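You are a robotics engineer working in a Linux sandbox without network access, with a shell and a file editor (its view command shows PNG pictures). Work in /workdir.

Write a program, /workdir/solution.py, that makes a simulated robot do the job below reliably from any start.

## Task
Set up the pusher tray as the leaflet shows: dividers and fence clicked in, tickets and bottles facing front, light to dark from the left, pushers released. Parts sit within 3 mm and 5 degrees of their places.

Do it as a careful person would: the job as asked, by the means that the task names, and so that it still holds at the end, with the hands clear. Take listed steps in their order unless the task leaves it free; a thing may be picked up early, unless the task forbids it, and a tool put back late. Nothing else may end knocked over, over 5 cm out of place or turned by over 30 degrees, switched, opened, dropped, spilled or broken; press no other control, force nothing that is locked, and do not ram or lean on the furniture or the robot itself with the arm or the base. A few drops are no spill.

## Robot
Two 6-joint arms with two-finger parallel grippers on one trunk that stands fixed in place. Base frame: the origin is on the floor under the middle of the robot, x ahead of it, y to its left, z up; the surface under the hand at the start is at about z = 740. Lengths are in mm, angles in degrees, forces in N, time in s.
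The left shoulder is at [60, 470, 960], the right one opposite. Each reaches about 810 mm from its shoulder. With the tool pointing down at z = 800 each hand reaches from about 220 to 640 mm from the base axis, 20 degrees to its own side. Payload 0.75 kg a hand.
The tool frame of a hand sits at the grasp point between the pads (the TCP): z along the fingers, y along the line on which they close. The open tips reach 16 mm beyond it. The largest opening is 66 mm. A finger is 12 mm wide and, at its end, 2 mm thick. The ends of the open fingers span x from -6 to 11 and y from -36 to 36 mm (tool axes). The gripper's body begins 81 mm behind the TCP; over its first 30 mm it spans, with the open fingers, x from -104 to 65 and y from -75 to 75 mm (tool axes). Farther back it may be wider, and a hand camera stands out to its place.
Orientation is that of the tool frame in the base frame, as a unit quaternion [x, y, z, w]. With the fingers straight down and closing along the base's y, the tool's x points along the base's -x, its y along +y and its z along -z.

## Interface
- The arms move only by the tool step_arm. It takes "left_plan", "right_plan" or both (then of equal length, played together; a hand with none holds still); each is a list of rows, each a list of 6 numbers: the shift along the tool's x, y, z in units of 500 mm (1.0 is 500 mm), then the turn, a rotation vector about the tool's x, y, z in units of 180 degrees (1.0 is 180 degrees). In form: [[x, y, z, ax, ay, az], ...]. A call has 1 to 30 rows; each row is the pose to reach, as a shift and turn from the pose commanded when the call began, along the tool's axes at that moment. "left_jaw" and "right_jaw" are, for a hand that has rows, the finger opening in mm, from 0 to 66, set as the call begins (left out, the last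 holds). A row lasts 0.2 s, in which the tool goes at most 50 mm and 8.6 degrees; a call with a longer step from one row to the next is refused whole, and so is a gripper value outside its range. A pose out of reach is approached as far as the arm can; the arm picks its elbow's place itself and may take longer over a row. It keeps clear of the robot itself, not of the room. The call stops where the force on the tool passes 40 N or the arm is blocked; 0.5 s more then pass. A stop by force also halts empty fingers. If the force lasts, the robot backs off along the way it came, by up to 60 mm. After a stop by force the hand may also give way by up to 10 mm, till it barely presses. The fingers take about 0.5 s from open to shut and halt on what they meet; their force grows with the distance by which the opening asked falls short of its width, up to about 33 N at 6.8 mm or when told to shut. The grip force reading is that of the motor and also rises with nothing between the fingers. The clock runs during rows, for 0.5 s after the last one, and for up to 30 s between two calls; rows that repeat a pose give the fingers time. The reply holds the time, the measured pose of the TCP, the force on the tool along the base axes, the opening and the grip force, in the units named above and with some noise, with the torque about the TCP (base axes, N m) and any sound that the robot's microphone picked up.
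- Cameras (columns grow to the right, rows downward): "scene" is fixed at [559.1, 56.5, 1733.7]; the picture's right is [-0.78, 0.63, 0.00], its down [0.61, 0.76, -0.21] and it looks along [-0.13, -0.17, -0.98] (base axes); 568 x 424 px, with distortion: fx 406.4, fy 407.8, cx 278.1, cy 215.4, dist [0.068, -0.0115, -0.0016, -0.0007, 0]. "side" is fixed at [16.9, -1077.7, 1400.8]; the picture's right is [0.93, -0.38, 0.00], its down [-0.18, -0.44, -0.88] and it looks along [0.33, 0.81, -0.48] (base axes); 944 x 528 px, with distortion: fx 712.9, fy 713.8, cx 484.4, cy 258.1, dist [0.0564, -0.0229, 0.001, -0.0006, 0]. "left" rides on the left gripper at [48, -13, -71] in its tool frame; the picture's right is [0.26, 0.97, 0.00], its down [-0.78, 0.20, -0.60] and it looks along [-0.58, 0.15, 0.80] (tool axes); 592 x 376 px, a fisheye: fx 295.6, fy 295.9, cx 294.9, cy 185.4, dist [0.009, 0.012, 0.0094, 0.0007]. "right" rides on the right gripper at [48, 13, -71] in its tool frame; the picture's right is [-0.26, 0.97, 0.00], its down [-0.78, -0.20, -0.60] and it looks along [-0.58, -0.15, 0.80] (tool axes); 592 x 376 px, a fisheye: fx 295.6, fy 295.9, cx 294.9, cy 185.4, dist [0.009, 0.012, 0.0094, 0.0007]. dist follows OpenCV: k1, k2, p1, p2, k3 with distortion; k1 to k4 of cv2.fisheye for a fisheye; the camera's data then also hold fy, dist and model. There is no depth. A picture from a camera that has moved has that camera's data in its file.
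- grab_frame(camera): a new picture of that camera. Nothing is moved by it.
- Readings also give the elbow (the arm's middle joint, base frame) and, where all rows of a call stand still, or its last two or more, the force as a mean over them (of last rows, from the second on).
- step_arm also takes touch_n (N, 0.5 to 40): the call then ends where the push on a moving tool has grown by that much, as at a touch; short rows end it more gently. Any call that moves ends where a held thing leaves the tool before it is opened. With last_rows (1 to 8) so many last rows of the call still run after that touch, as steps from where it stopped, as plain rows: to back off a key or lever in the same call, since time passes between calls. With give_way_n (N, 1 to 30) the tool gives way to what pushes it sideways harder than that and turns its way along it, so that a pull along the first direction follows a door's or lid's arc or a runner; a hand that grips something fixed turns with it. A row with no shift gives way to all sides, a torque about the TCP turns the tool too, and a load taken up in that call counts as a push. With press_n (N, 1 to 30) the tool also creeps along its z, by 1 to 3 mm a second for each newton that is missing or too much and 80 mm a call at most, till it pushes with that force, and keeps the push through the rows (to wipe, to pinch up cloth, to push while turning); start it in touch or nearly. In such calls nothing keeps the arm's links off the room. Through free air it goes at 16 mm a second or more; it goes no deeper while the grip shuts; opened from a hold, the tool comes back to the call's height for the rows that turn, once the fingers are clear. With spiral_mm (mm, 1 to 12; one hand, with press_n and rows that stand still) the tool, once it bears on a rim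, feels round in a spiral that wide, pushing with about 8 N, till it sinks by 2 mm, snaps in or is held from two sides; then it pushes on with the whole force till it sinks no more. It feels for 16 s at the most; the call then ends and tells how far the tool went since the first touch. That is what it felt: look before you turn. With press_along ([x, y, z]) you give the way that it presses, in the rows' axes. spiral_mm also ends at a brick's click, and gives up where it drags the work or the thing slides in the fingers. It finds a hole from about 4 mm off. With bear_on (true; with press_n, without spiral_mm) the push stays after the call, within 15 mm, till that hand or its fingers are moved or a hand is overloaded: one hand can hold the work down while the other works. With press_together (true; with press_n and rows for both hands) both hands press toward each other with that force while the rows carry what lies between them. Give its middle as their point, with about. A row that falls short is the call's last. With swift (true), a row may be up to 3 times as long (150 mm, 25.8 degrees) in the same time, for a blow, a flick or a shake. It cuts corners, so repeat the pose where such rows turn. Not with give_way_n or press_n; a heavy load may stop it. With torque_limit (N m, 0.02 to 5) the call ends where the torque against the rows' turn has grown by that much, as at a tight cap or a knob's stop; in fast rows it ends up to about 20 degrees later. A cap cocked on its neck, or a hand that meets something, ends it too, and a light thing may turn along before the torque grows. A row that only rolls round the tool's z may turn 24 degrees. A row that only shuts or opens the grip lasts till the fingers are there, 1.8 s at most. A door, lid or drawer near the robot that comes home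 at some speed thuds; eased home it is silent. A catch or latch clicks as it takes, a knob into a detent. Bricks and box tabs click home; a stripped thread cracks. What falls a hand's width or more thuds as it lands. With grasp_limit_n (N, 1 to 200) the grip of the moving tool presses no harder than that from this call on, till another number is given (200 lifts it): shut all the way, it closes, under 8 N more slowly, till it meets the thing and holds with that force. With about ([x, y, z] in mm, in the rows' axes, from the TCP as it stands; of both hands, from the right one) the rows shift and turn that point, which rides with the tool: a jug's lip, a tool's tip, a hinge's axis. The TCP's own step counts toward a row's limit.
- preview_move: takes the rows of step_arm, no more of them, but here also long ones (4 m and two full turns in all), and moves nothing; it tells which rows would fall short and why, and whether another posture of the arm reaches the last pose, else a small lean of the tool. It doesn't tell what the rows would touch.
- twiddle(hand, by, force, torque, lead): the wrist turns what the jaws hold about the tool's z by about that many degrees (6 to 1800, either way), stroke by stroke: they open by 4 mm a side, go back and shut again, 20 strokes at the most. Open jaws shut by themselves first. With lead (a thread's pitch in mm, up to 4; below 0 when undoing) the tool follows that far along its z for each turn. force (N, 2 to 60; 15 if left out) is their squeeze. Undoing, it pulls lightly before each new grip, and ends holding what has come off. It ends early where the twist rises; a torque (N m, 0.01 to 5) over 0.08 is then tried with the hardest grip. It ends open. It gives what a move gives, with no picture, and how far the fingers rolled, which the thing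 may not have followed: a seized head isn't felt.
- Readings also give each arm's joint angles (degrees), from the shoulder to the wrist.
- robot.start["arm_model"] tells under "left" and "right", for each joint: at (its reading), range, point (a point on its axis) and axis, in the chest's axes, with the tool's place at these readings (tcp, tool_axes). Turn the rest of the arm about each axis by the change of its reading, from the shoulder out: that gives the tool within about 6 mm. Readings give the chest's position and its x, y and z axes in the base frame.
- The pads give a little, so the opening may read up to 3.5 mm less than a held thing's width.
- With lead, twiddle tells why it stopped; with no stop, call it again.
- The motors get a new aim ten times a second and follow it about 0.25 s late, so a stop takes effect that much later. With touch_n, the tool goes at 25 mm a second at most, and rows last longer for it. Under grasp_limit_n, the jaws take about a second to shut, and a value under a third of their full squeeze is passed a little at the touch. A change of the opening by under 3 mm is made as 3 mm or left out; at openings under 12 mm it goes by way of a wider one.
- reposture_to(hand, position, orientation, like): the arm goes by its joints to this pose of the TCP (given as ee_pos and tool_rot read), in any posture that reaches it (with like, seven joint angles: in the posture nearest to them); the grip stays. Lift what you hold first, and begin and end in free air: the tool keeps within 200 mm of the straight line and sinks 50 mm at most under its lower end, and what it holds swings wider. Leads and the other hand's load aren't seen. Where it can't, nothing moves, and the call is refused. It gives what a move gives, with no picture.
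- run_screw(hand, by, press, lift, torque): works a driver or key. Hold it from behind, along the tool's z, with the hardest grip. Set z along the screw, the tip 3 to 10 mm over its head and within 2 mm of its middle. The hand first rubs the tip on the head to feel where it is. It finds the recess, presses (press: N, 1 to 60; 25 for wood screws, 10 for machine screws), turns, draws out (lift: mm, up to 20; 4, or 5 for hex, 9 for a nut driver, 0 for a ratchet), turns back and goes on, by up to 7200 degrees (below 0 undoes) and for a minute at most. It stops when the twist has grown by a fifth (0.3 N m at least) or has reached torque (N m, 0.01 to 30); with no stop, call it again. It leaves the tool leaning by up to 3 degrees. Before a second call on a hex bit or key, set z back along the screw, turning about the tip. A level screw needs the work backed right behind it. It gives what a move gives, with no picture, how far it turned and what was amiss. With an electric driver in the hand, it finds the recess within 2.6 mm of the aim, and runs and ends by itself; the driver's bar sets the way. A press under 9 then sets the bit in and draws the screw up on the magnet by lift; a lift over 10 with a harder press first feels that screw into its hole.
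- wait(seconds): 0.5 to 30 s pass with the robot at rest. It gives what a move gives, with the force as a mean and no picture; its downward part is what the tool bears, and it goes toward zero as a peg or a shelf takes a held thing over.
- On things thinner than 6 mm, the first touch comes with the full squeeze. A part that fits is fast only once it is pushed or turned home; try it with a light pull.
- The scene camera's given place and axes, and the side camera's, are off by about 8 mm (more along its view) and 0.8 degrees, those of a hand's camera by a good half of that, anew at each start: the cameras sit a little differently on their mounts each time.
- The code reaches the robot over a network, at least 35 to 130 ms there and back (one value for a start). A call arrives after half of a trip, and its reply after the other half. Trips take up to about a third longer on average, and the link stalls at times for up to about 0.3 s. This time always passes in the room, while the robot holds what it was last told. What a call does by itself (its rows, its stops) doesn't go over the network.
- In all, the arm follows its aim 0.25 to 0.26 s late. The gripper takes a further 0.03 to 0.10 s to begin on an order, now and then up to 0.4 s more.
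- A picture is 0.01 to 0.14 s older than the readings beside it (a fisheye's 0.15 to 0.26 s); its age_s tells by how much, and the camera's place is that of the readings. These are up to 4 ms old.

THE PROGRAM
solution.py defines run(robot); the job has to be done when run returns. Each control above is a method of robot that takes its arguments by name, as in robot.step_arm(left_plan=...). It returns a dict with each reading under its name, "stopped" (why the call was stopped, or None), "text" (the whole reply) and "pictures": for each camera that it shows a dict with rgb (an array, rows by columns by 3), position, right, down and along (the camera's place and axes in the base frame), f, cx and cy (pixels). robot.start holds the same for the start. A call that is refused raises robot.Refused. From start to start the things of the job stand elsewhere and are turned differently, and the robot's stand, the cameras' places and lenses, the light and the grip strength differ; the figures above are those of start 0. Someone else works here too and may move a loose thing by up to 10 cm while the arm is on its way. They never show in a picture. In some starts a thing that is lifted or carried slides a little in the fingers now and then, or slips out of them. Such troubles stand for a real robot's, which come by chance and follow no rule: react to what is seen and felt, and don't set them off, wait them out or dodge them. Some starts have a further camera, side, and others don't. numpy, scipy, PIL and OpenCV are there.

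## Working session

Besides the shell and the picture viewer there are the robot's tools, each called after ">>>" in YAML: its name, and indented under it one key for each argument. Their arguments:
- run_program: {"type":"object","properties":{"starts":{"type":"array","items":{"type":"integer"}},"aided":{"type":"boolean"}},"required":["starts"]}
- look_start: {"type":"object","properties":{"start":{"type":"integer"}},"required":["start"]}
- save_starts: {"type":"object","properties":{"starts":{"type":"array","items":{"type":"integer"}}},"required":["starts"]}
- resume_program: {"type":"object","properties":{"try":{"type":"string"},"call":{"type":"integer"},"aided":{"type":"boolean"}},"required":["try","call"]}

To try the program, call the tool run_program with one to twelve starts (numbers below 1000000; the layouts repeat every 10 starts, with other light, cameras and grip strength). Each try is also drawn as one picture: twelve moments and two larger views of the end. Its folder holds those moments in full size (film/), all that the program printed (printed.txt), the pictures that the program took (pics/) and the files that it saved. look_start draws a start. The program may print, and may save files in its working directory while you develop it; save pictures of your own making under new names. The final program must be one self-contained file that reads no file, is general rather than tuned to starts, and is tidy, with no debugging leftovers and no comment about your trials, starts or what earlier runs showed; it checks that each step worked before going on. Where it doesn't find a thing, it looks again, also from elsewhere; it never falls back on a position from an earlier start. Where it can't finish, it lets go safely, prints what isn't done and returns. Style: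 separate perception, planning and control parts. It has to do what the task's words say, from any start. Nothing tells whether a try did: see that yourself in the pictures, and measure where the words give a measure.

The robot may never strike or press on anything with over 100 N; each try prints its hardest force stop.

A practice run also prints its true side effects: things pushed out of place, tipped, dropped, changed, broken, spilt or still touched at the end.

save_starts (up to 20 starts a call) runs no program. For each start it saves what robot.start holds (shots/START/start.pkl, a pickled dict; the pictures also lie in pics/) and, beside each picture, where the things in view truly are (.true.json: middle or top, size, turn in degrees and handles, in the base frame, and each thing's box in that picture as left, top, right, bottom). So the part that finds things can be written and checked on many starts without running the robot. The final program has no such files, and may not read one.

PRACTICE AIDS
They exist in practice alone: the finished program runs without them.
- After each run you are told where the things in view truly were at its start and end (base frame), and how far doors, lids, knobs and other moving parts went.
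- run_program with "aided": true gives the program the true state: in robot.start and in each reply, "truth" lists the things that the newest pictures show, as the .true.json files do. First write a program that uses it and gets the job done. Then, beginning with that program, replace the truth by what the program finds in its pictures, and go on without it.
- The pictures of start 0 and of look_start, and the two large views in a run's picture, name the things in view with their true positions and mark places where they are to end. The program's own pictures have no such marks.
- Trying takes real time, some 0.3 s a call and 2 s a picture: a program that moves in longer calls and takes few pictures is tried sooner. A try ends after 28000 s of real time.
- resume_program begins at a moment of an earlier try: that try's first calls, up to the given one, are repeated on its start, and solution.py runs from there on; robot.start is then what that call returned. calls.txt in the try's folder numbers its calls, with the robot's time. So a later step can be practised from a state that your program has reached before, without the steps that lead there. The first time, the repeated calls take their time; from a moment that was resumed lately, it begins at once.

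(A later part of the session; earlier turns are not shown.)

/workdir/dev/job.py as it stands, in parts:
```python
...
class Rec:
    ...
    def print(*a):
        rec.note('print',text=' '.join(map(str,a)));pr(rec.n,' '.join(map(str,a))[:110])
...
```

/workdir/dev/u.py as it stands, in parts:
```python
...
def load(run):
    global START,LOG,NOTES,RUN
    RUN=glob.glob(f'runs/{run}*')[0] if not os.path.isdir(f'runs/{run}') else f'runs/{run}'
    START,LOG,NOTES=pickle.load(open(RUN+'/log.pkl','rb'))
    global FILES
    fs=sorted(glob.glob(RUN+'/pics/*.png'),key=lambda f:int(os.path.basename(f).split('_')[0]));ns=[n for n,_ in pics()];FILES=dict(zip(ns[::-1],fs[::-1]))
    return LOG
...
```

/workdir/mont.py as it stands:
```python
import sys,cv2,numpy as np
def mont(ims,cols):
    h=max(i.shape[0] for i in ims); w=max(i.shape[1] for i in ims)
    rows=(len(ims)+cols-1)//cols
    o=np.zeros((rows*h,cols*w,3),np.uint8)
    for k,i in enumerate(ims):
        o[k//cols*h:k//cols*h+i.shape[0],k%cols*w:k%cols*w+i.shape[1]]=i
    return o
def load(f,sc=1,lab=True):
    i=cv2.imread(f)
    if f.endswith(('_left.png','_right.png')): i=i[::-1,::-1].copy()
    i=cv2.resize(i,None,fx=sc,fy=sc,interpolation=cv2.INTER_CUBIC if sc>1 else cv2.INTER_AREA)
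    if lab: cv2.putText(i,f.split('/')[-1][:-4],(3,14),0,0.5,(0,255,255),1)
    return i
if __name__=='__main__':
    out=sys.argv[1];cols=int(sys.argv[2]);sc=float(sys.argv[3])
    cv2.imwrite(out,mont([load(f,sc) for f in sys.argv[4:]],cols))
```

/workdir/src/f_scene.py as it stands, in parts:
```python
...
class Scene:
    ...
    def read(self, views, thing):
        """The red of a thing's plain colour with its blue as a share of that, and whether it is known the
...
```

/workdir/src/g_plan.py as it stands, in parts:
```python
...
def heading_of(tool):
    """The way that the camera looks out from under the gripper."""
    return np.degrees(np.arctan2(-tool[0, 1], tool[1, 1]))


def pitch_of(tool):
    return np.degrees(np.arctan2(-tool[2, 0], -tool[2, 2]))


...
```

>>> run_program:
  starts: [50,51,52,53,54,55,56,57,58,59,64,68]
  aided: true

```text
start 50: the program ran to its end; ended at 1179 s after 714 calls; force stops 0; side effects: none; picture: runs/015_start50/film.png
truly, at the start (base frame, mm): pusher tray middle [392.0, -78.0, 749.0], turned -89.0 degrees; ivory price ticket middle [304.0, 185.0, 766.0], turned -102.0 degrees; flat ivory foundation bottle middle [321.0, -238.0, 787.0], turned -72.0 degrees; flat ivory foundation bottle middle [421.0, -391.0, 787.0], turned -77.0 degrees; flat ivory foundation bottle middle [468.0, -303.0, 787.0], turned -112.0 degrees; tan price ticket middle [290.0, 117.0, 766.0], turned -102.0 degrees; flat tan foundation bottle middle [316.0, -303.0, 787.0], turned -100.0 degrees; flat tan foundation bottle middle [377.0, -241.0, 787.0], turned -86.0 degrees; flat tan foundation bottle middle [591.0, -313.0, 787.0], turned -78.0 degrees; cocoa price ticket middle [319.0, 254.0, 766.0], turned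 -102.0 degrees; flat cocoa foundation bottle middle [332.0, -377.0, 787.0], turned -74.0 degrees; flat cocoa foundation bottle middle [380.0, -310.0, 787.0], turned -77.0 degrees; flat cocoa foundation bottle middle [554.0, -189.0, 787.0], turned -91.0 degrees; lane divider middle [514.0, 277.0, 759.0], turned -67.0 degrees; lane divider middle [507.0, 207.0, 759.0], turned -84.0 degrees; lane divider middle [492.0, 149.0, 759.0], turned -95.0 degrees
truly, at the end (base frame, mm): pusher tray middle [392.0, -78.0, 749.0], turned -89.0 degrees; ivory price ticket middle [304.0, 185.0, 766.0], turned -102.0 degrees; flat ivory foundation bottle middle [321.0, -238.0, 787.0], turned -72.0 degrees; flat ivory foundation bottle middle [421.0, -391.0, 787.0], turned -77.0 degrees; flat ivory foundation bottle middle [468.0, -303.0, 787.0], turned -112.0 degrees; tan price ticket middle [290.0, 117.0, 766.0], turned -102.0 degrees; flat tan foundation bottle middle [316.0, -303.0, 787.0], turned -100.0 degrees; flat tan foundation bottle middle [377.0, -241.0, 787.0], turned -86.0 degrees; flat tan foundation bottle middle [591.0, -313.0, 787.0], turned -78.0 degrees; cocoa price ticket middle [319.0, 254.0, 766.0], turned -102.0 degrees; flat cocoa foundation bottle middle [332.0, -377.0, 787.0], turned -74.0 degrees; flat cocoa foundation bottle middle [380.0, -310.0, 787.0], turned -77.0 degrees; flat cocoa foundation bottle middle [554.0, -189.0, 787.0], turned -91.0 degrees; lane divider middle [514.0, 277.0, 759.0], turned -67.0 degrees; lane divider middle [507.0, 207.0, 759.0], turned -84.0 degrees; lane divider middle [492.0, 149.0, 759.0], turned -95.0 degrees
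155 retry divider 3
165 retry divider 3
175 retry divider 3
185 retry divider 3
195 retry divider 3
205 retry divider 3
215 retry divider 3
225 retry divider 3
226 Trouble: the divider does not go in
280 retry divider 3
290 retry divider 3
300 retry divider 3
310 retry divider 3
320 retry divider 3
330 retry divider 3
340 retry divider 3
350 retry divider 3
351 Trouble: the divider does not go in
405 retry divider 3
415 retry divider 3
421 retry divider 3
431 retry divider 3
437 retry divider 3
443 retry divider 3
449 retry divider 3
455 retry divider 3
456 Trouble: the divider does not go in
510 retry divider 3
520 retry divider 3
530 retry divider 3
540 retry divider 3
550 retry divider 3
560 retry divider 3
570 retry divider 3
580 retry divider 3
581 Trouble: the divider does not go in
636 retry divider 3
646 retry divider 3
652 retry divider 3
662 retry divider 3
668 retry divider 3
678 retry divider 3
684 retry divider 3
694 retry divider 3
695 Trouble: the divider does not go in
714 Not done: divider 3, divider 2, divider 1, fence, cocoa ticket, tan ticket, ivory ticket, ivory bottle 1, tan 
calls 714 cpu 140

start 51: the program ran to its end; ended at 1087 s after 668 calls; force stops 0; side effects: none; picture: runs/015_start51/film.png
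truly, at the start (base frame, mm): pusher tray middle [400.0, -94.0, 749.0], turned -91.0 degrees; ivory price ticket middle [275.0, 124.0, 766.0], turned -89.0 degrees; flat ivory foundation bottle middle [328.0, -238.0, 787.0], turned -90.0 degrees; flat ivory foundation bottle middle [414.0, -375.0, 787.0], turned -122.0 degrees; flat ivory foundation bottle middle [469.0, -305.0, 787.0], turned -82.0 degrees; tan price ticket middle [276.0, 54.0, 766.0], turned -89.0 degrees; flat tan foundation bottle middle [270.0, -233.0, 787.0], turned -82.0 degrees; flat tan foundation bottle middle [401.0, -229.0, 787.0], turned -79.0 degrees; flat tan foundation bottle middle [514.0, -396.0, 787.0], turned -90.0 degrees; cocoa price ticket middle [274.0, 194.0, 766.0], turned -89.0 degrees; flat cocoa foundation bottle middle [326.0, -333.0, 787.0], turned -106.0 degrees; flat cocoa foundation bottle middle [385.0, -299.0, 787.0], turned -80.0 degrees; flat cocoa foundation bottle middle [518.0, -233.0, 787.0], turned -83.0 degrees; lane divider middle [542.0, 259.0, 759.0], turned -88.0 degrees; lane divider middle [597.0, 192.0, 759.0], turned -96.0 degrees; lane divider middle [547.0, 145.0, 759.0], turned -92.0 degrees
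truly, at the end (base frame, mm): pusher tray middle [400.0, -94.0, 749.0], turned -91.0 degrees; ivory price ticket middle [302.0, -41.0, 767.0], turned -91.0 degrees; flat ivory foundation bottle middle [338.0, -39.0, 805.0], turned -91.0 degrees; flat ivory foundation bottle middle [390.0, -42.0, 805.0], turned -91.0 degrees; flat ivory foundation bottle middle [364.0, -42.0, 805.0], turned -91.0 degrees; tan price ticket middle [301.0, -93.0, 767.0], turned -91.0 degrees; flat tan foundation bottle middle [364.0, -95.0, 805.0], turned -91.0 degrees; flat tan foundation bottle middle [338.0, -93.0, 805.0], turned -91.0 degrees; flat tan foundation bottle middle [390.0, -95.0, 805.0], turned -91.0 degrees; cocoa price ticket middle [300.0, -144.0, 767.0], turned -91.0 degrees; flat cocoa foundation bottle middle [389.0, -147.0, 805.0], turned -91.0 degrees; flat cocoa foundation bottle middle [337.0, -145.0, 805.0], turned -91.0 degrees; flat cocoa foundation bottle middle [363.0, -147.0, 805.0], turned -91.0 degrees; lane divider middle [418.0, -16.0, 771.0], turned -91.0 degrees; lane divider middle [418.0, -68.0, 771.0], turned -91.0 degrees; lane divider middle [417.0, -120.0, 771.0], turned -91.0 degrees
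calls 668 cpu 150

start 52: the program ran to its end; ended at 1100 s after 671 calls; force stops 0; side effects: none; picture: runs/015_start52/film.png
truly, at the start (base frame, mm): pusher tray middle [441.0, -39.0, 749.0], turned -89.0 degrees; ivory price ticket middle [284.0, 122.0, 766.0], turned -88.0 degrees; flat ivory foundation bottle middle [343.0, -189.0, 787.0], turned -115.0 degrees; flat ivory foundation bottle middle [438.0, -403.0, 787.0], turned -74.0 degrees; flat ivory foundation bottle middle [597.0, -312.0, 787.0], turned -103.0 degrees; tan price ticket middle [287.0, 52.0, 766.0], turned -88.0 degrees; flat tan foundation bottle middle [306.0, -275.0, 787.0], turned -59.0 degrees; flat tan foundation bottle middle [402.0, -215.0, 787.0], turned -75.0 degrees; flat tan foundation bottle middle [476.0, -296.0, 787.0], turned -86.0 degrees; cocoa price ticket middle [281.0, 192.0, 766.0], turned -88.0 degrees; flat cocoa foundation bottle middle [281.0, -351.0, 787.0], turned -104.0 degrees; flat cocoa foundation bottle middle [400.0, -312.0, 787.0], turned -92.0 degrees; flat cocoa foundation bottle middle [529.0, -194.0, 787.0], turned -99.0 degrees; lane divider middle [516.0, 264.0, 759.0], turned -77.0 degrees; lane divider middle [560.0, 188.0, 759.0], turned -93.0 degrees; lane divider middle [496.0, 140.0, 759.0], turned -86.0 degrees
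truly, at the end (base frame, mm): pusher tray middle [440.0, -39.0, 749.0], turned -89.0 degrees; ivory price ticket middle [341.0, 12.0, 767.0], turned -89.0 degrees; flat ivory foundation bottle middle [377.0, 11.0, 805.0], turned -89.0 degrees; flat ivory foundation bottle middle [429.0, 14.0, 805.0], turned -89.0 degrees; flat ivory foundation bottle middle [403.0, 13.0, 805.0], turned -89.0 degrees; tan price ticket middle [341.0, -41.0, 767.0], turned -89.0 degrees; flat tan foundation bottle middle [404.0, -39.0, 805.0], turned -89.0 degrees; flat tan foundation bottle middle [378.0, -40.0, 805.0], turned -89.0 degrees; flat tan foundation bottle middle [430.0, -41.0, 805.0], turned -89.0 degrees; cocoa price ticket middle [342.0, -92.0, 767.0], turned -89.0 degrees; flat cocoa foundation bottle middle [431.0, -92.0, 805.0], turned -89.0 degrees; flat cocoa foundation bottle middle [405.0, -93.0, 805.0], turned -89.0 degrees; flat cocoa foundation bottle middle [379.0, -93.0, 805.0], turned -89.0 degrees; lane divider middle [456.0, 39.0, 771.0], turned -90.0 degrees; lane divider middle [457.0, -13.0, 771.0], turned -90.0 degrees; lane divider middle [458.0, -65.0, 771.0], turned -89.0 degrees
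621 Trouble: the right hand cannot reach [483. -35. 839.]
calls 671 cpu 161

start 53: the program ran to its end; ended at 1059 s after 655 calls; force stops 0; side effects: none; picture: runs/015_start53/film.png
truly, at the start (base frame, mm): pusher tray middle [394.0, -65.0, 749.0], turned -100.0 degrees; ivory price ticket middle [291.0, 188.0, 766.0], turned -102.0 degrees; flat ivory foundation bottle middle [347.0, -225.0, 787.0], turned -86.0 degrees; flat ivory foundation bottle middle [443.0, -378.0, 787.0], turned -77.0 degrees; flat ivory foundation bottle middle [473.0, -309.0, 787.0], turned -88.0 degrees; tan price ticket middle [276.0, 120.0, 766.0], turned -102.0 degrees; flat tan foundation bottle middle [325.0, -305.0, 787.0], turned -84.0 degrees; flat tan foundation bottle middle [432.0, -238.0, 787.0], turned -86.0 degrees; flat tan foundation bottle middle [585.0, -370.0, 787.0], turned -76.0 degrees; cocoa price ticket middle [305.0, 257.0, 766.0], turned -102.0 degrees; flat cocoa foundation bottle middle [281.0, -333.0, 787.0], turned -90.0 degrees; flat cocoa foundation bottle middle [373.0, -350.0, 787.0], turned -96.0 degrees; flat cocoa foundation bottle middle [516.0, -225.0, 787.0], turned -78.0 degrees; lane divider middle [427.0, 309.0, 759.0], turned -89.0 degrees; lane divider middle [504.0, 236.0, 759.0], turned -99.0 degrees; lane divider middle [494.0, 154.0, 759.0], turned -89.0 degrees
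truly, at the end (base frame, mm): pusher tray middle [394.0, -65.0, 749.0], turned -100.0 degrees; ivory price ticket middle [306.0, 3.0, 767.0], turned -100.0 degrees; flat ivory foundation bottle middle [342.0, -4.0, 805.0], turned -100.0 degrees; flat ivory foundation bottle middle [393.0, -12.0, 805.0], turned -100.0 degrees; flat ivory foundation bottle middle [367.0, -9.0, 805.0], turned -100.0 degrees; tan price ticket middle [297.0, -47.0, 767.0], turned -100.0 degrees; flat tan foundation bottle middle [358.0, -61.0, 805.0], turned -100.0 degrees; flat tan foundation bottle middle [333.0, -56.0, 805.0], turned -100.0 degrees; flat tan foundation bottle middle [384.0, -65.0, 805.0], turned -100.0 degrees; cocoa price ticket middle [288.0, -99.0, 767.0], turned -100.0 degrees; flat cocoa foundation bottle middle [349.0, -112.0, 805.0], turned -100.0 degrees; flat cocoa foundation bottle middle [375.0, -115.0, 805.0], turned -100.0 degrees; flat cocoa foundation bottle middle [324.0, -106.0, 805.0], turned -100.0 degrees; lane divider middle [425.0, 8.0, 771.0], turned -100.0 degrees; lane divider middle [416.0, -43.0, 771.0], turned -100.0 degrees; lane divider middle [407.0, -94.0, 771.0], turned -100.0 degrees
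517 Trouble: the right arm was stopped: stopped in row 4 (right hand): the held thing left the tool; the commanded
529 find tan bottle (array([ 599., -443.,  762.]), 90, 0)
calls 655 cpu 165

start 54: the program ran to its end; ended at 1054 s after 658 calls; force stops 0; side effects: none; picture: runs/015_start54/film.png
truly, at the start (base frame, mm): pusher tray middle [384.0, -68.0, 749.0], turned -79.0 degrees; ivory price ticket middle [301.0, 195.0, 766.0], turned -107.0 degrees; flat ivory foundation bottle middle [347.0, -238.0, 787.0], turned -78.0 degrees; flat ivory foundation bottle middle [422.0, -378.0, 787.0], turned -70.0 degrees; flat ivory foundation bottle middle [503.0, -308.0, 787.0], turned -68.0 degrees; tan price ticket middle [280.0, 129.0, 766.0], turned -107.0 degrees; flat tan foundation bottle middle [321.0, -319.0, 787.0], turned -89.0 degrees; flat tan foundation bottle middle [446.0, -242.0, 787.0], turned -71.0 degrees; flat tan foundation bottle middle [541.0, -413.0, 787.0], turned -75.0 degrees; cocoa price ticket middle [321.0, 262.0, 766.0], turned -107.0 degrees; flat cocoa foundation bottle middle [289.0, -403.0, 787.0], turned -110.0 degrees; flat cocoa foundation bottle middle [383.0, -307.0, 787.0], turned -81.0 degrees; flat cocoa foundation bottle middle [508.0, -244.0, 787.0], turned -93.0 degrees; lane divider middle [552.0, 285.0, 759.0], turned -101.0 degrees; lane divider middle [569.0, 211.0, 759.0], turned -73.0 degrees; lane divider middle [522.0, 138.0, 759.0], turned -87.0 degrees
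truly, at the end (base frame, mm): pusher tray middle [384.0, -68.0, 749.0], turned -79.0 degrees; ivory price ticket middle [276.0, -34.0, 767.0], turned -79.0 degrees; flat ivory foundation bottle middle [313.0, -29.0, 805.0], turned -79.0 degrees; flat ivory foundation bottle middle [364.0, -19.0, 805.0], turned -79.0 degrees; flat ivory foundation bottle middle [338.0, -24.0, 805.0], turned -79.0 degrees; tan price ticket middle [286.0, -85.0, 767.0], turned -79.0 degrees; flat tan foundation bottle middle [348.0, -74.0, 805.0], turned -79.0 degrees; flat tan foundation bottle middle [323.0, -80.0, 805.0], turned -79.0 degrees; flat tan foundation bottle middle [374.0, -71.0, 805.0], turned -79.0 degrees; cocoa price ticket middle [296.0, -138.0, 767.0], turned -79.0 degrees; flat cocoa foundation bottle middle [383.0, -121.0, 805.0], turned -79.0 degrees; flat cocoa foundation bottle middle [332.0, -132.0, 805.0], turned -79.0 degrees; flat cocoa foundation bottle middle [357.0, -125.0, 805.0], turned -79.0 degrees; lane divider middle [386.0, 12.0, 771.0], turned -79.0 degrees; lane divider middle [396.0, -39.0, 771.0], turned -79.0 degrees; lane divider middle [405.0, -90.0, 771.0], turned -79.0 degrees
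calls 658 cpu 152

start 55: the program ran to its end; ended at 1146 s after 679 calls; force stops 0; side effects: none; picture: runs/015_start55/film.png
truly, at the start (base frame, mm): pusher tray middle [406.0, -64.0, 749.0], turned -82.0 degrees; ivory price ticket middle [316.0, 162.0, 766.0], turned -97.0 degrees; flat ivory foundation bottle middle [333.0, -217.0, 787.0], turned -59.0 degrees; flat ivory foundation bottle middle [435.0, -412.0, 787.0], turned -80.0 degrees; flat ivory foundation bottle middle [473.0, -318.0, 787.0], turned -81.0 degrees; tan price ticket middle [308.0, 93.0, 766.0], turned -97.0 degrees; flat tan foundation bottle middle [347.0, -315.0, 787.0], turned -121.0 degrees; flat tan foundation bottle middle [430.0, -217.0, 787.0], turned -91.0 degrees; flat tan foundation bottle middle [494.0, -390.0, 787.0], turned -73.0 degrees; cocoa price ticket middle [324.0, 232.0, 766.0], turned -97.0 degrees; flat cocoa foundation bottle middle [276.0, -282.0, 787.0], turned -82.0 degrees; flat cocoa foundation bottle middle [408.0, -342.0, 787.0], turned -80.0 degrees; flat cocoa foundation bottle middle [484.0, -213.0, 787.0], turned -92.0 degrees; lane divider middle [561.0, 278.0, 759.0], turned -67.0 degrees; lane divider middle [542.0, 199.0, 759.0], turned -91.0 degrees; lane divider middle [540.0, 149.0, 759.0], turned -89.0 degrees
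truly, at the end (base frame, mm): pusher tray middle [406.0, -64.0, 749.0], turned -82.0 degrees; ivory price ticket middle [301.0, -27.0, 767.0], turned -82.0 degrees; flat ivory foundation bottle middle [337.0, -22.0, 805.0], turned -82.0 degrees; flat ivory foundation bottle middle [389.0, -14.0, 805.0], turned -82.0 degrees; flat ivory foundation bottle middle [363.0, -19.0, 805.0], turned -82.0 degrees; tan price ticket middle [308.0, -77.0, 767.0], turned -82.0 degrees; flat tan foundation bottle middle [370.0, -69.0, 805.0], turned -82.0 degrees; flat tan foundation bottle middle [345.0, -74.0, 805.0], turned -82.0 degrees; flat tan foundation bottle middle [396.0, -67.0, 805.0], turned -82.0 degrees; cocoa price ticket middle [316.0, -130.0, 767.0], turned -82.0 degrees; flat cocoa foundation bottle middle [378.0, -122.0, 805.0], turned -82.0 degrees; flat cocoa foundation bottle middle [403.0, -119.0, 805.0], turned -82.0 degrees; flat cocoa foundation bottle middle [352.0, -126.0, 805.0], turned -82.0 degrees; lane divider middle [412.0, 16.0, 771.0], turned -82.0 degrees; lane divider middle [420.0, -36.0, 771.0], turned -82.0 degrees; lane divider middle [427.0, -87.0, 771.0], turned -82.0 degrees
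344 retry tan ticket
376 retry ivory ticket
calls 679 cpu 150

start 56: the program ran to its end; ended at 952 s after 604 calls; force stops 0; side effects: none; picture: runs/015_start56/film.png
truly, at the start (base frame, mm): pusher tray middle [372.0, -60.0, 749.0], turned -99.0 degrees; ivory price ticket middle [258.0, 217.0, 766.0], turned -89.0 degrees; flat ivory foundation bottle middle [343.0, -220.0, 787.0], turned -63.0 degrees; flat ivory foundation bottle middle [424.0, -405.0, 787.0], turned -73.0 degrees; flat ivory foundation bottle middle [574.0, -331.0, 787.0], turned -111.0 degrees; tan price ticket middle [259.0, 147.0, 766.0], turned -89.0 degrees; flat tan foundation bottle middle [277.0, -334.0, 787.0], turned -115.0 degrees; flat tan foundation bottle middle [438.0, -231.0, 787.0], turned -87.0 degrees; flat tan foundation bottle middle [513.0, -381.0, 787.0], turned -121.0 degrees; cocoa price ticket middle [257.0, 287.0, 766.0], turned -89.0 degrees; flat cocoa foundation bottle middle [298.0, -415.0, 787.0], turned -99.0 degrees; flat cocoa foundation bottle middle [357.0, -298.0, 787.0], turned -73.0 degrees; flat cocoa foundation bottle middle [526.0, -232.0, 787.0], turned -129.0 degrees; lane divider middle [594.0, 273.0, 759.0], turned -67.0 degrees; lane divider middle [545.0, 205.0, 759.0], turned -90.0 degrees; lane divider middle [468.0, 149.0, 759.0], turned -87.0 degrees
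truly, at the end (base frame, mm): pusher tray middle [372.0, -60.0, 749.0], turned -99.0 degrees; ivory price ticket middle [282.0, 6.0, 767.0], turned -99.0 degrees; flat ivory foundation bottle middle [317.0, 1.0, 805.0], turned -98.0 degrees; flat ivory foundation bottle middle [369.0, -7.0, 805.0], turned -99.0 degrees; flat ivory foundation bottle middle [343.0, -5.0, 805.0], turned -98.0 degrees; tan price ticket middle [274.0, -46.0, 767.0], turned -99.0 degrees; flat tan foundation bottle middle [335.0, -56.0, 805.0], turned -98.0 degrees; flat tan foundation bottle middle [310.0, -51.0, 805.0], turned -98.0 degrees; flat tan foundation bottle middle [361.0, -58.0, 805.0], turned -99.0 degrees; cocoa price ticket middle [266.0, -96.0, 767.0], turned -98.0 degrees; flat cocoa foundation bottle middle [353.0, -111.0, 805.0], turned -99.0 degrees; flat cocoa foundation bottle middle [302.0, -105.0, 805.0], turned -98.0 degrees; flat cocoa foundation bottle middle [328.0, -108.0, 805.0], turned -99.0 degrees; lane divider middle [400.0, 14.0, 771.0], turned -99.0 degrees; lane divider middle [392.0, -37.0, 771.0], turned -99.0 degrees; lane divider middle [385.0, -89.0, 771.0], turned -99.0 degrees
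calls 604 cpu 149

start 57: the program ran to its end; ended at 1074 s after 661 calls; force stops 0; side effects: none; picture: runs/015_start57/film.png
truly, at the start (base frame, mm): pusher tray middle [469.0, -83.0, 749.0], turned -98.0 degrees; ivory price ticket middle [340.0, 211.0, 766.0], turned -80.0 degrees; flat ivory foundation bottle middle [301.0, -232.0, 787.0], turned -56.0 degrees; flat ivory foundation bottle middle [470.0, -401.0, 787.0], turned -74.0 degrees; flat ivory foundation bottle middle [564.0, -319.0, 787.0], turned -68.0 degrees; tan price ticket middle [352.0, 142.0, 766.0], turned -80.0 degrees; flat tan foundation bottle middle [367.0, -247.0, 787.0], turned -73.0 degrees; flat tan foundation bottle middle [445.0, -233.0, 787.0], turned -61.0 degrees; flat tan foundation bottle middle [558.0, -398.0, 787.0], turned -93.0 degrees; cocoa price ticket middle [328.0, 280.0, 766.0], turned -80.0 degrees; flat cocoa foundation bottle middle [360.0, -375.0, 787.0], turned -70.0 degrees; flat cocoa foundation bottle middle [491.0, -310.0, 787.0], turned -91.0 degrees; flat cocoa foundation bottle middle [501.0, -235.0, 787.0], turned -87.0 degrees; lane divider middle [564.0, 285.0, 759.0], turned -69.0 degrees; lane divider middle [573.0, 223.0, 759.0], turned -95.0 degrees; lane divider middle [504.0, 61.0, 759.0], turned -80.0 degrees
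truly, at the end (base frame, mm): pusher tray middle [469.0, -84.0, 749.0], turned -98.0 degrees; ivory price ticket middle [379.0, -17.0, 767.0], turned -98.0 degrees; flat ivory foundation bottle middle [415.0, -22.0, 805.0], turned -98.0 degrees; flat ivory foundation bottle middle [466.0, -31.0, 805.0], turned -98.0 degrees; flat ivory foundation bottle middle [441.0, -26.0, 805.0], turned -98.0 degrees; tan price ticket middle [371.0, -70.0, 767.0], turned -98.0 degrees; flat tan foundation bottle middle [433.0, -78.0, 805.0], turned -98.0 degrees; flat tan foundation bottle middle [407.0, -74.0, 805.0], turned -98.0 degrees; flat tan foundation bottle middle [459.0, -81.0, 805.0], turned -98.0 degrees; cocoa price ticket middle [363.0, -121.0, 767.0], turned -99.0 degrees; flat cocoa foundation bottle middle [451.0, -133.0, 805.0], turned -98.0 degrees; flat cocoa foundation bottle middle [425.0, -130.0, 805.0], turned -98.0 degrees; flat cocoa foundation bottle middle [400.0, -126.0, 805.0], turned -98.0 degrees; lane divider middle [497.0, -9.0, 771.0], turned -98.0 degrees; lane divider middle [490.0, -60.0, 771.0], turned -99.0 degrees; lane divider middle [475.0, -163.0, 771.0], turned -98.0 degrees
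259 retry ivory ticket
264 retry ivory ticket
269 retry ivory ticket
325 retry tan ticket
330 retry tan ticket
335 retry tan ticket
calls 661 cpu 153

start 58: the program ran to its end; ended at 1080 s after 643 calls; force stops 0; side effects: none; picture: runs/015_start58/film.png
truly, at the start (base frame, mm): pusher tray middle [447.0, -39.0, 749.0], turned -95.0 degrees; ivory price ticket middle [298.0, 194.0, 766.0], turned -83.0 degrees; flat ivory foundation bottle middle [345.0, -237.0, 787.0], turned -97.0 degrees; flat ivory foundation bottle middle [420.0, -399.0, 787.0], turned -93.0 degrees; flat ivory foundation bottle middle [549.0, -327.0, 787.0], turned -87.0 degrees; tan price ticket middle [307.0, 124.0, 766.0], turned -83.0 degrees; flat tan foundation bottle middle [282.0, -222.0, 787.0], turned -90.0 degrees; flat tan foundation bottle middle [405.0, -206.0, 787.0], turned -73.0 degrees; flat tan foundation bottle middle [472.0, -320.0, 787.0], turned -71.0 degrees; cocoa price ticket middle [290.0, 263.0, 766.0], turned -83.0 degrees; flat cocoa foundation bottle middle [302.0, -410.0, 787.0], turned -83.0 degrees; flat cocoa foundation bottle middle [341.0, -318.0, 787.0], turned -68.0 degrees; flat cocoa foundation bottle middle [464.0, -195.0, 787.0], turned -66.0 degrees; lane divider middle [480.0, 287.0, 759.0], turned -86.0 degrees; lane divider middle [537.0, 236.0, 759.0], turned -80.0 degrees; lane divider middle [476.0, 145.0, 759.0], turned -95.0 degrees
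truly, at the end (base frame, mm): pusher tray middle [447.0, -39.0, 749.0], turned -95.0 degrees; ivory price ticket middle [353.0, 21.0, 767.0], turned -95.0 degrees; flat ivory foundation bottle middle [389.0, 21.0, 805.0], turned -95.0 degrees; flat ivory foundation bottle middle [441.0, 14.0, 805.0], turned -95.0 degrees; flat ivory foundation bottle middle [415.0, 15.0, 805.0], turned -95.0 degrees; tan price ticket middle [348.0, -30.0, 767.0], turned -95.0 degrees; flat tan foundation bottle middle [410.0, -36.0, 805.0], turned -95.0 degrees; flat tan foundation bottle middle [384.0, -34.0, 805.0], turned -95.0 degrees; flat tan foundation bottle middle [436.0, -38.0, 805.0], turned -95.0 degrees; cocoa price ticket middle [344.0, -82.0, 767.0], turned -95.0 degrees; flat cocoa foundation bottle middle [432.0, -92.0, 805.0], turned -95.0 degrees; flat cocoa foundation bottle middle [406.0, -88.0, 805.0], turned -95.0 degrees; flat cocoa foundation bottle middle [380.0, -87.0, 805.0], turned -95.0 degrees; lane divider middle [471.0, 37.0, 771.0], turned -95.0 degrees; lane divider middle [466.0, -15.0, 771.0], turned -96.0 degrees; lane divider middle [461.0, -66.0, 771.0], turned -95.0 degrees
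calls 643 cpu 151

start 59: the program ran to its end; ended at 901 s after 561 calls; force stops 1, the hardest at 53 N; side effects: none; picture: runs/015_start59/film.png
truly, at the start (base frame, mm): pusher tray middle [397.0, -43.0, 749.0], turned -89.0 degrees; ivory price ticket middle [301.0, 175.0, 766.0], turned -104.0 degrees; flat ivory foundation bottle middle [293.0, -212.0, 787.0], turned -87.0 degrees; flat ivory foundation bottle middle [408.0, -379.0, 787.0], turned -107.0 degrees; flat ivory foundation bottle middle [500.0, -312.0, 787.0], turned -115.0 degrees; tan price ticket middle [283.0, 107.0, 766.0], turned -104.0 degrees; flat tan foundation bottle middle [332.0, -314.0, 787.0], turned -102.0 degrees; flat tan foundation bottle middle [357.0, -209.0, 787.0], turned -87.0 degrees; flat tan foundation bottle middle [569.0, -364.0, 787.0], turned -73.0 degrees; cocoa price ticket middle [318.0, 243.0, 766.0], turned -104.0 degrees; flat cocoa foundation bottle middle [299.0, -408.0, 787.0], turned -115.0 degrees; flat cocoa foundation bottle middle [418.0, -186.0, 787.0], turned -104.0 degrees; flat cocoa foundation bottle middle [414.0, -266.0, 787.0], turned -105.0 degrees; lane divider middle [495.0, 308.0, 759.0], turned -97.0 degrees; lane divider middle [571.0, 232.0, 759.0], turned -63.0 degrees; lane divider middle [505.0, 155.0, 759.0], turned -90.0 degrees
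truly, at the end (base frame, mm): pusher tray middle [396.0, -43.0, 749.0], turned -89.0 degrees; ivory price ticket middle [297.0, 8.0, 767.0], turned -89.0 degrees; flat ivory foundation bottle middle [335.0, 8.0, 805.0], turned -92.0 degrees; flat ivory foundation bottle middle [389.0, 8.0, 805.0], turned -91.0 degrees; flat ivory foundation bottle middle [363.0, 9.0, 805.0], turned -90.0 degrees; tan price ticket middle [298.0, -44.0, 767.0], turned -89.0 degrees; flat tan foundation bottle middle [364.0, -43.0, 805.0], turned -90.0 degrees; flat tan foundation bottle middle [335.0, -43.0, 805.0], turned -90.0 degrees; flat tan foundation bottle middle [393.0, -42.0, 805.0], turned -91.0 degrees; cocoa price ticket middle [298.0, -95.0, 767.0], turned -90.0 degrees; flat cocoa foundation bottle middle [299.0, -409.0, 787.0], turned -116.0 degrees; flat cocoa foundation bottle middle [336.0, -96.0, 805.0], turned -90.0 degrees; flat cocoa foundation bottle middle [364.0, -94.0, 805.0], turned -90.0 degrees; lane divider middle [413.0, 35.0, 771.0], turned -89.0 degrees; lane divider middle [413.0, -17.0, 771.0], turned -89.0 degrees; lane divider middle [414.0, -69.0, 771.0], turned -90.0 degrees
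547 Trouble: the right arm was stopped: stopped in row 6 (right hand): the force on the tool passed its limit at 5
557 Trouble: the right hand is held back
558 Trouble: the right hand is held back
559 Trouble: the right hand is held back
560 Trouble: the right hand is held back
561 The hand is not clear: the right hand is held back
561 Not done: cocoa bottle 3, release of 3 pushers
calls 561 cpu 142

start 64: the program ran to its end; ended at 970 s after 602 calls; force stops 0; side effects: none; picture: runs/015_start64/film.png
truly, at the start (base frame, mm): pusher tray middle [384.0, -68.0, 749.0], turned -79.0 degrees; ivory price ticket middle [301.0, 195.0, 766.0], turned -107.0 degrees; flat ivory foundation bottle middle [347.0, -238.0, 787.0], turned -78.0 degrees; flat ivory foundation bottle middle [422.0, -378.0, 787.0], turned -70.0 degrees; flat ivory foundation bottle middle [503.0, -308.0, 787.0], turned -68.0 degrees; tan price ticket middle [280.0, 129.0, 766.0], turned -107.0 degrees; flat tan foundation bottle middle [321.0, -319.0, 787.0], turned -89.0 degrees; flat tan foundation bottle middle [446.0, -242.0, 787.0], turned -71.0 degrees; flat tan foundation bottle middle [541.0, -413.0, 787.0], turned -75.0 degrees; cocoa price ticket middle [321.0, 262.0, 766.0], turned -107.0 degrees; flat cocoa foundation bottle middle [289.0, -403.0, 787.0], turned -110.0 degrees; flat cocoa foundation bottle middle [383.0, -307.0, 787.0], turned -81.0 degrees; flat cocoa foundation bottle middle [508.0, -244.0, 787.0], turned -93.0 degrees; lane divider middle [552.0, 285.0, 759.0], turned -101.0 degrees; lane divider middle [569.0, 211.0, 759.0], turned -73.0 degrees; lane divider middle [522.0, 138.0, 759.0], turned -87.0 degrees
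truly, at the end (base frame, mm): pusher tray middle [384.0, -68.0, 749.0], turned -79.0 degrees; ivory price ticket middle [277.0, -36.0, 767.0], turned -79.0 degrees; flat ivory foundation bottle middle [314.0, -29.0, 805.0], turned -80.0 degrees; flat ivory foundation bottle middle [368.0, -18.0, 805.0], turned -79.0 degrees; flat ivory foundation bottle middle [340.0, -23.0, 805.0], turned -80.0 degrees; tan price ticket middle [286.0, -86.0, 767.0], turned -79.0 degrees; flat tan foundation bottle middle [350.0, -75.0, 805.0], turned -80.0 degrees; flat tan foundation bottle middle [323.0, -79.0, 805.0], turned -79.0 degrees; flat tan foundation bottle middle [378.0, -69.0, 805.0], turned -80.0 degrees; cocoa price ticket middle [297.0, -138.0, 767.0], turned -79.0 degrees; flat cocoa foundation bottle middle [289.0, -403.0, 787.0], turned -110.0 degrees; flat cocoa foundation bottle middle [334.0, -130.0, 805.0], turned -80.0 degrees; flat cocoa foundation bottle middle [359.0, -126.0, 805.0], turned -80.0 degrees; lane divider middle [386.0, 12.0, 771.0], turned -79.0 degrees; lane divider middle [396.0, -39.0, 771.0], turned -80.0 degrees; lane divider middle [405.0, -90.0, 771.0], turned -79.0 degrees
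311 retry cocoa ticket
588 Trouble: the right hand is held back
598 Trouble: the right hand is held back
599 Trouble: the right hand is held back
600 Trouble: the right hand is held back
601 Trouble: the right hand is held back
602 The hand is not clear: the right hand is held back
602 Not done: cocoa bottle 3, release of 3 pushers
calls 602 cpu 144

start 68: the program ran to its end; ended at 1117 s after 663 calls; force stops 0; side effects: none; picture: runs/015_start68/film.png
truly, at the start (base frame, mm): pusher tray middle [447.0, -39.0, 749.0], turned -95.0 degrees; ivory price ticket middle [298.0, 194.0, 766.0], turned -83.0 degrees; flat ivory foundation bottle middle [345.0, -237.0, 787.0], turned -97.0 degrees; flat ivory foundation bottle middle [420.0, -399.0, 787.0], turned -93.0 degrees; flat ivory foundation bottle middle [549.0, -327.0, 787.0], turned -87.0 degrees; tan price ticket middle [307.0, 124.0, 766.0], turned -83.0 degrees; flat tan foundation bottle middle [282.0, -222.0, 787.0], turned -90.0 degrees; flat tan foundation bottle middle [405.0, -206.0, 787.0], turned -73.0 degrees; flat tan foundation bottle middle [472.0, -320.0, 787.0], turned -71.0 degrees; cocoa price ticket middle [290.0, 263.0, 766.0], turned -83.0 degrees; flat cocoa foundation bottle middle [302.0, -410.0, 787.0], turned -83.0 degrees; flat cocoa foundation bottle middle [341.0, -318.0, 787.0], turned -68.0 degrees; flat cocoa foundation bottle middle [464.0, -195.0, 787.0], turned -66.0 degrees; lane divider middle [480.0, 287.0, 759.0], turned -86.0 degrees; lane divider middle [537.0, 236.0, 759.0], turned -80.0 degrees; lane divider middle [476.0, 145.0, 759.0], turned -95.0 degrees
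truly, at the end (base frame, mm): pusher tray middle [447.0, -39.0, 749.0], turned -95.0 degrees; ivory price ticket middle [353.0, 22.0, 767.0], turned -95.0 degrees; flat ivory foundation bottle middle [389.0, 19.0, 805.0], turned -95.0 degrees; flat ivory foundation bottle middle [441.0, 13.0, 805.0], turned -95.0 degrees; flat ivory foundation bottle middle [415.0, 17.0, 805.0], turned -95.0 degrees; tan price ticket middle [348.0, -30.0, 767.0], turned -95.0 degrees; flat tan foundation bottle middle [411.0, -34.0, 805.0], turned -95.0 degrees; flat tan foundation bottle middle [385.0, -34.0, 805.0], turned -95.0 degrees; flat tan foundation bottle middle [436.0, -39.0, 805.0], turned -95.0 degrees; cocoa price ticket middle [343.0, -82.0, 767.0], turned -95.0 degrees; flat cocoa foundation bottle middle [431.0, -92.0, 805.0], turned -95.0 degrees; flat cocoa foundation bottle middle [406.0, -87.0, 805.0], turned -95.0 degrees; flat cocoa foundation bottle middle [380.0, -85.0, 805.0], turned -95.0 degrees; lane divider middle [471.0, 37.0, 771.0], turned -95.0 degrees; lane divider middle [466.0, -14.0, 771.0], turned -95.0 degrees; lane divider middle [461.0, -66.0, 771.0], turned -95.0 degrees
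339 retry ivory ticket
346 retry ivory ticket
351 retry ivory ticket
calls 663 cpu 157
```

```bash
cd /workdir && python3 - <<'E'
exec(open('/workdir/dev/u.py').read())
for r,a,b in(('015_start59',533,560),('015_start64',576,600)):
    load(r);print(r)
    for n,t,k in NOTES:
        if t in('pick','identify') and a-8<n<b: print(n,t,k['thing'],'p%.0f h%.0f'%(pitch_of(k['grasp']),heading_of(k['grasp'])) if 'grasp' in k else '')
    for n,name,k,d in LOG:
        if a<=n<=b and name=='step_arm': print(n,d['stack'][3:5],d['tool'][:3,3].round(),'p%.0f'%pitch_of(d['tool']),np.array(d['right_joint angles']).round()[[0,1,3,4,5,6]],np.round(d.get('right_mean force',d['right_wrist_force'])),d['right_gripper_width'],(d.get('text') or '')[:200] if d['stopped'] else '')
E
```

```text
015_start59
538 identify cocoa bottle 
540 pick cocoa bottle p-0 h-0
533 ['w', 'put'] [395. -41. 853.] p10 [54. 40. 71. -8. 64. 53.] [-1. -2.  6.] 20.7 
534 ['put', 'advance'] [396. -41. 853.] p11 [54. 40. 71. -9. 64. 53.] [ 1.  2. -1.] 20.7 
535 ['put', 'advance'] [395. -41. 853.] p10 [54. 40. 71. -8. 64. 53.] [ 0.  1. -1.] 33.8 
536 ['w', 'let_go'] [395. -40. 888.] p10 [55. 37. 68. -8. 69. 52.] [-1. -1. -5.] 33.8 
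537 ['w', 'travel'] [337. -42. 931.] p11 [60. 28. 75. -8. 72. 58.] [ 7. 11. -0.] 65.8 
539 ['w', 'travel'] [ 245. -388.  820.] p31 [ 53.  -6. 161. -61.  36. 130.] [ 3.  5. -2.] 65.8 
541 ['w', 'travel'] [ 273. -385.  911.] p1 [ 22. -17. 138.   0.  60.  44.] [-2.  1. -5.] 65.8 
543 ['w', 'advance'] [ 274. -385.  911.] p1 [ 22. -17. 138.   0.  60.  44.] [-1.  0. -4.] 51.8 
544 ['w', 'travel'] [ 305. -400.  868.] p0 [ 16.  -6. 137.   0.  50.  39.] [-6. -1. -0.] 51.8 
546 ['w', 'pick'] [ 305. -399.  856.] p0 [ 16.  -4. 138.   0.  47.  39.] [1. 2. 4.] 33.8 
547 ['w', 'pick'] [ 309. -397.  850.] p1 [ 16.  -3. 138.   0.  45.  40.] [-3. -1.  4.] 33.8 time_s: 876.0
left_ee_pos: [327.1, 394.7, 1066.4]
left_tool_rot: [-0.038, 0.999, -0.028, -0.004]
left_wrist_force: [-0.3, -0.4, 0.1]
left_torque: [0.05, 0.02, -0.02]
left_gripper_width: 66.0
left_fing
548 ['recover', 'w'] [ 309. -396.  850.] p1 [ 16.  -3. 138.   0.  45.  40.] [-2.  0.  2.] 39.8 
549 ['w', 'free_hand'] [ 311. -396.  882.] p2 [ 16.  -8. 136.   0.  51.  40.] [-2.  1. -5.] 39.8 
550 ['w', 'free_hand'] [ 313. -396.  888.] p2 [ 16.  -9. 136.   0.  52.  40.] [-0.  1. -4.] 39.8 
551 ['w', 'free_hand'] [ 329. -402. 1060.] p1 [ 14. -16. 107.   1.  89.  11.] [-6. -1. -4.] 65.8 
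553 ['w', 'travel'] [ 246. -436.  952.] p5 [  9. -33. 141.   2.  68.  -9.] [4. 2. 2.] 65.8 
555 ['w', 'travel'] [ 253. -363.  954.] p-11 [ 48. -15. 131. -21.  80.  11.] [-4. -5. -2.] 65.8 
557 ['w', 'travel'] [ 187. -407.  922.] p19 [ 41. -59. 161. -12.  60.  67.] [1. 3. 3.] 65.8 
558 ['w', 'free_hand'] [ 342. -346. 1054.] p-3 [28. -6. 99. -6. 94. 16.] [-6. -2. -4.] 65.8 
559 ['w', 'free_hand'] [ 342. -344. 1055.] p-3 [28. -6. 99. -6. 94. 17.] [6. 5. 3.] 65.8 
560 ['w', 'free_hand'] [ 342. -346. 1055.] p-2 [28. -7. 99. -6. 93. 16.] [6. 4. 3.] 65.8 
015_start64
587 identify cocoa bottle 
577 ['w', 'lower'] [395. -61. 885.] p0 [51. 40. 64. -3. 78. 40.] [2. 2. 2.] 20.8 
578 ['w', 'lower'] [395. -61. 875.] p-0 [51. 40. 64. -2. 77. 40.] [1. 2. 3.] 20.8 
579 ['w', 'lower'] [395. -61. 855.] p0 [51. 42. 66. -3. 74. 40.] [2. 2. 2.] 20.8 
580 ['w', 'lower'] [382. -64. 855.] p0 [52. 39. 70. -3. 72. 41.] [10. 12. -3.] 20.8 
581 ['w', 'lower'] [380. -64. 851.] p0 [52. 40. 71. -3. 72. 40.] [2. 2. 3.] 20.8 
582 ['w', 'put'] [380. -64. 851.] p0 [52. 40. 71. -3. 72. 40.] [2. 3. 7.] 20.8 
583 ['put', 'advance'] [380. -64. 851.] p0 [52. 39. 71. -3. 72. 40.] [ 6.  7. -1.] 20.8 
584 ['put', 'advance'] [380. -64. 851.] p0 [52. 39. 71. -3. 72. 40.] [2. 2. 0.] 33.8 
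585 ['w', 'let_go'] [381. -64. 886.] p0 [52. 37. 68. -3. 76. 40.] [-0. -0. -5.] 33.8 
586 ['w', 'travel'] [346. -71. 927.] p0 [54. 30. 73. -2. 79. 43.] [ 8. 10. -0.] 65.7 
588 ['w', 'travel'] [ 236. -373.  828.] p31 [ 58.  -9. 162. -63.  37. 130.] [ 8. 12.  4.] 65.7 
589 ['recover', 'w'] [ 236. -374.  828.] p31 [ 58.  -9. 162. -63.  37. 131.] [ 7. 12.  4.] 65.7 
590 ['w', 'free_hand'] [ 237. -369.  860.] p31 [ 59. -18. 158. -50.  44. 115.] [-1. -1. -6.] 65.7 
591 ['w', 'free_hand'] [ 238. -365.  887.] p31 [ 60. -23. 155. -44.  51. 107.] [-0. -1. -6.] 65.7 
592 ['w', 'free_hand'] [ 331. -395. 1059.] p-0 [ 16. -14. 106.  -3.  91.  16.] [-6. -1. -5.] 65.7 
594 ['w', 'travel'] [ 237. -389.  910.] p-12 [ 26. -14. 137.  -3.  71.  -3.] [1. 0. 3.] 65.7 
596 ['w', 'travel'] [ 170. -433.  947.] p-10 [-23. -48. 152.  21.  84.   6.] [4. 1. 3.] 65.7 
598 ['w', 'travel'] [ 168. -447.  938.] p21 [-36. -57. 157.  22.  83. -65.] [4. 1. 3.] 65.7 
599 ['w', 'free_hand'] [ 349. -586.  954.] p-32 [-32.  13. 100.  14.  98.  13.] [-7.  4. -1.] 65.7 
600 ['w', 'free_hand'] [ 347. -587.  953.] p-32 [-32.  12. 101.  14.  97.  14.] [ 0.  0. -4.] 65.7 
```

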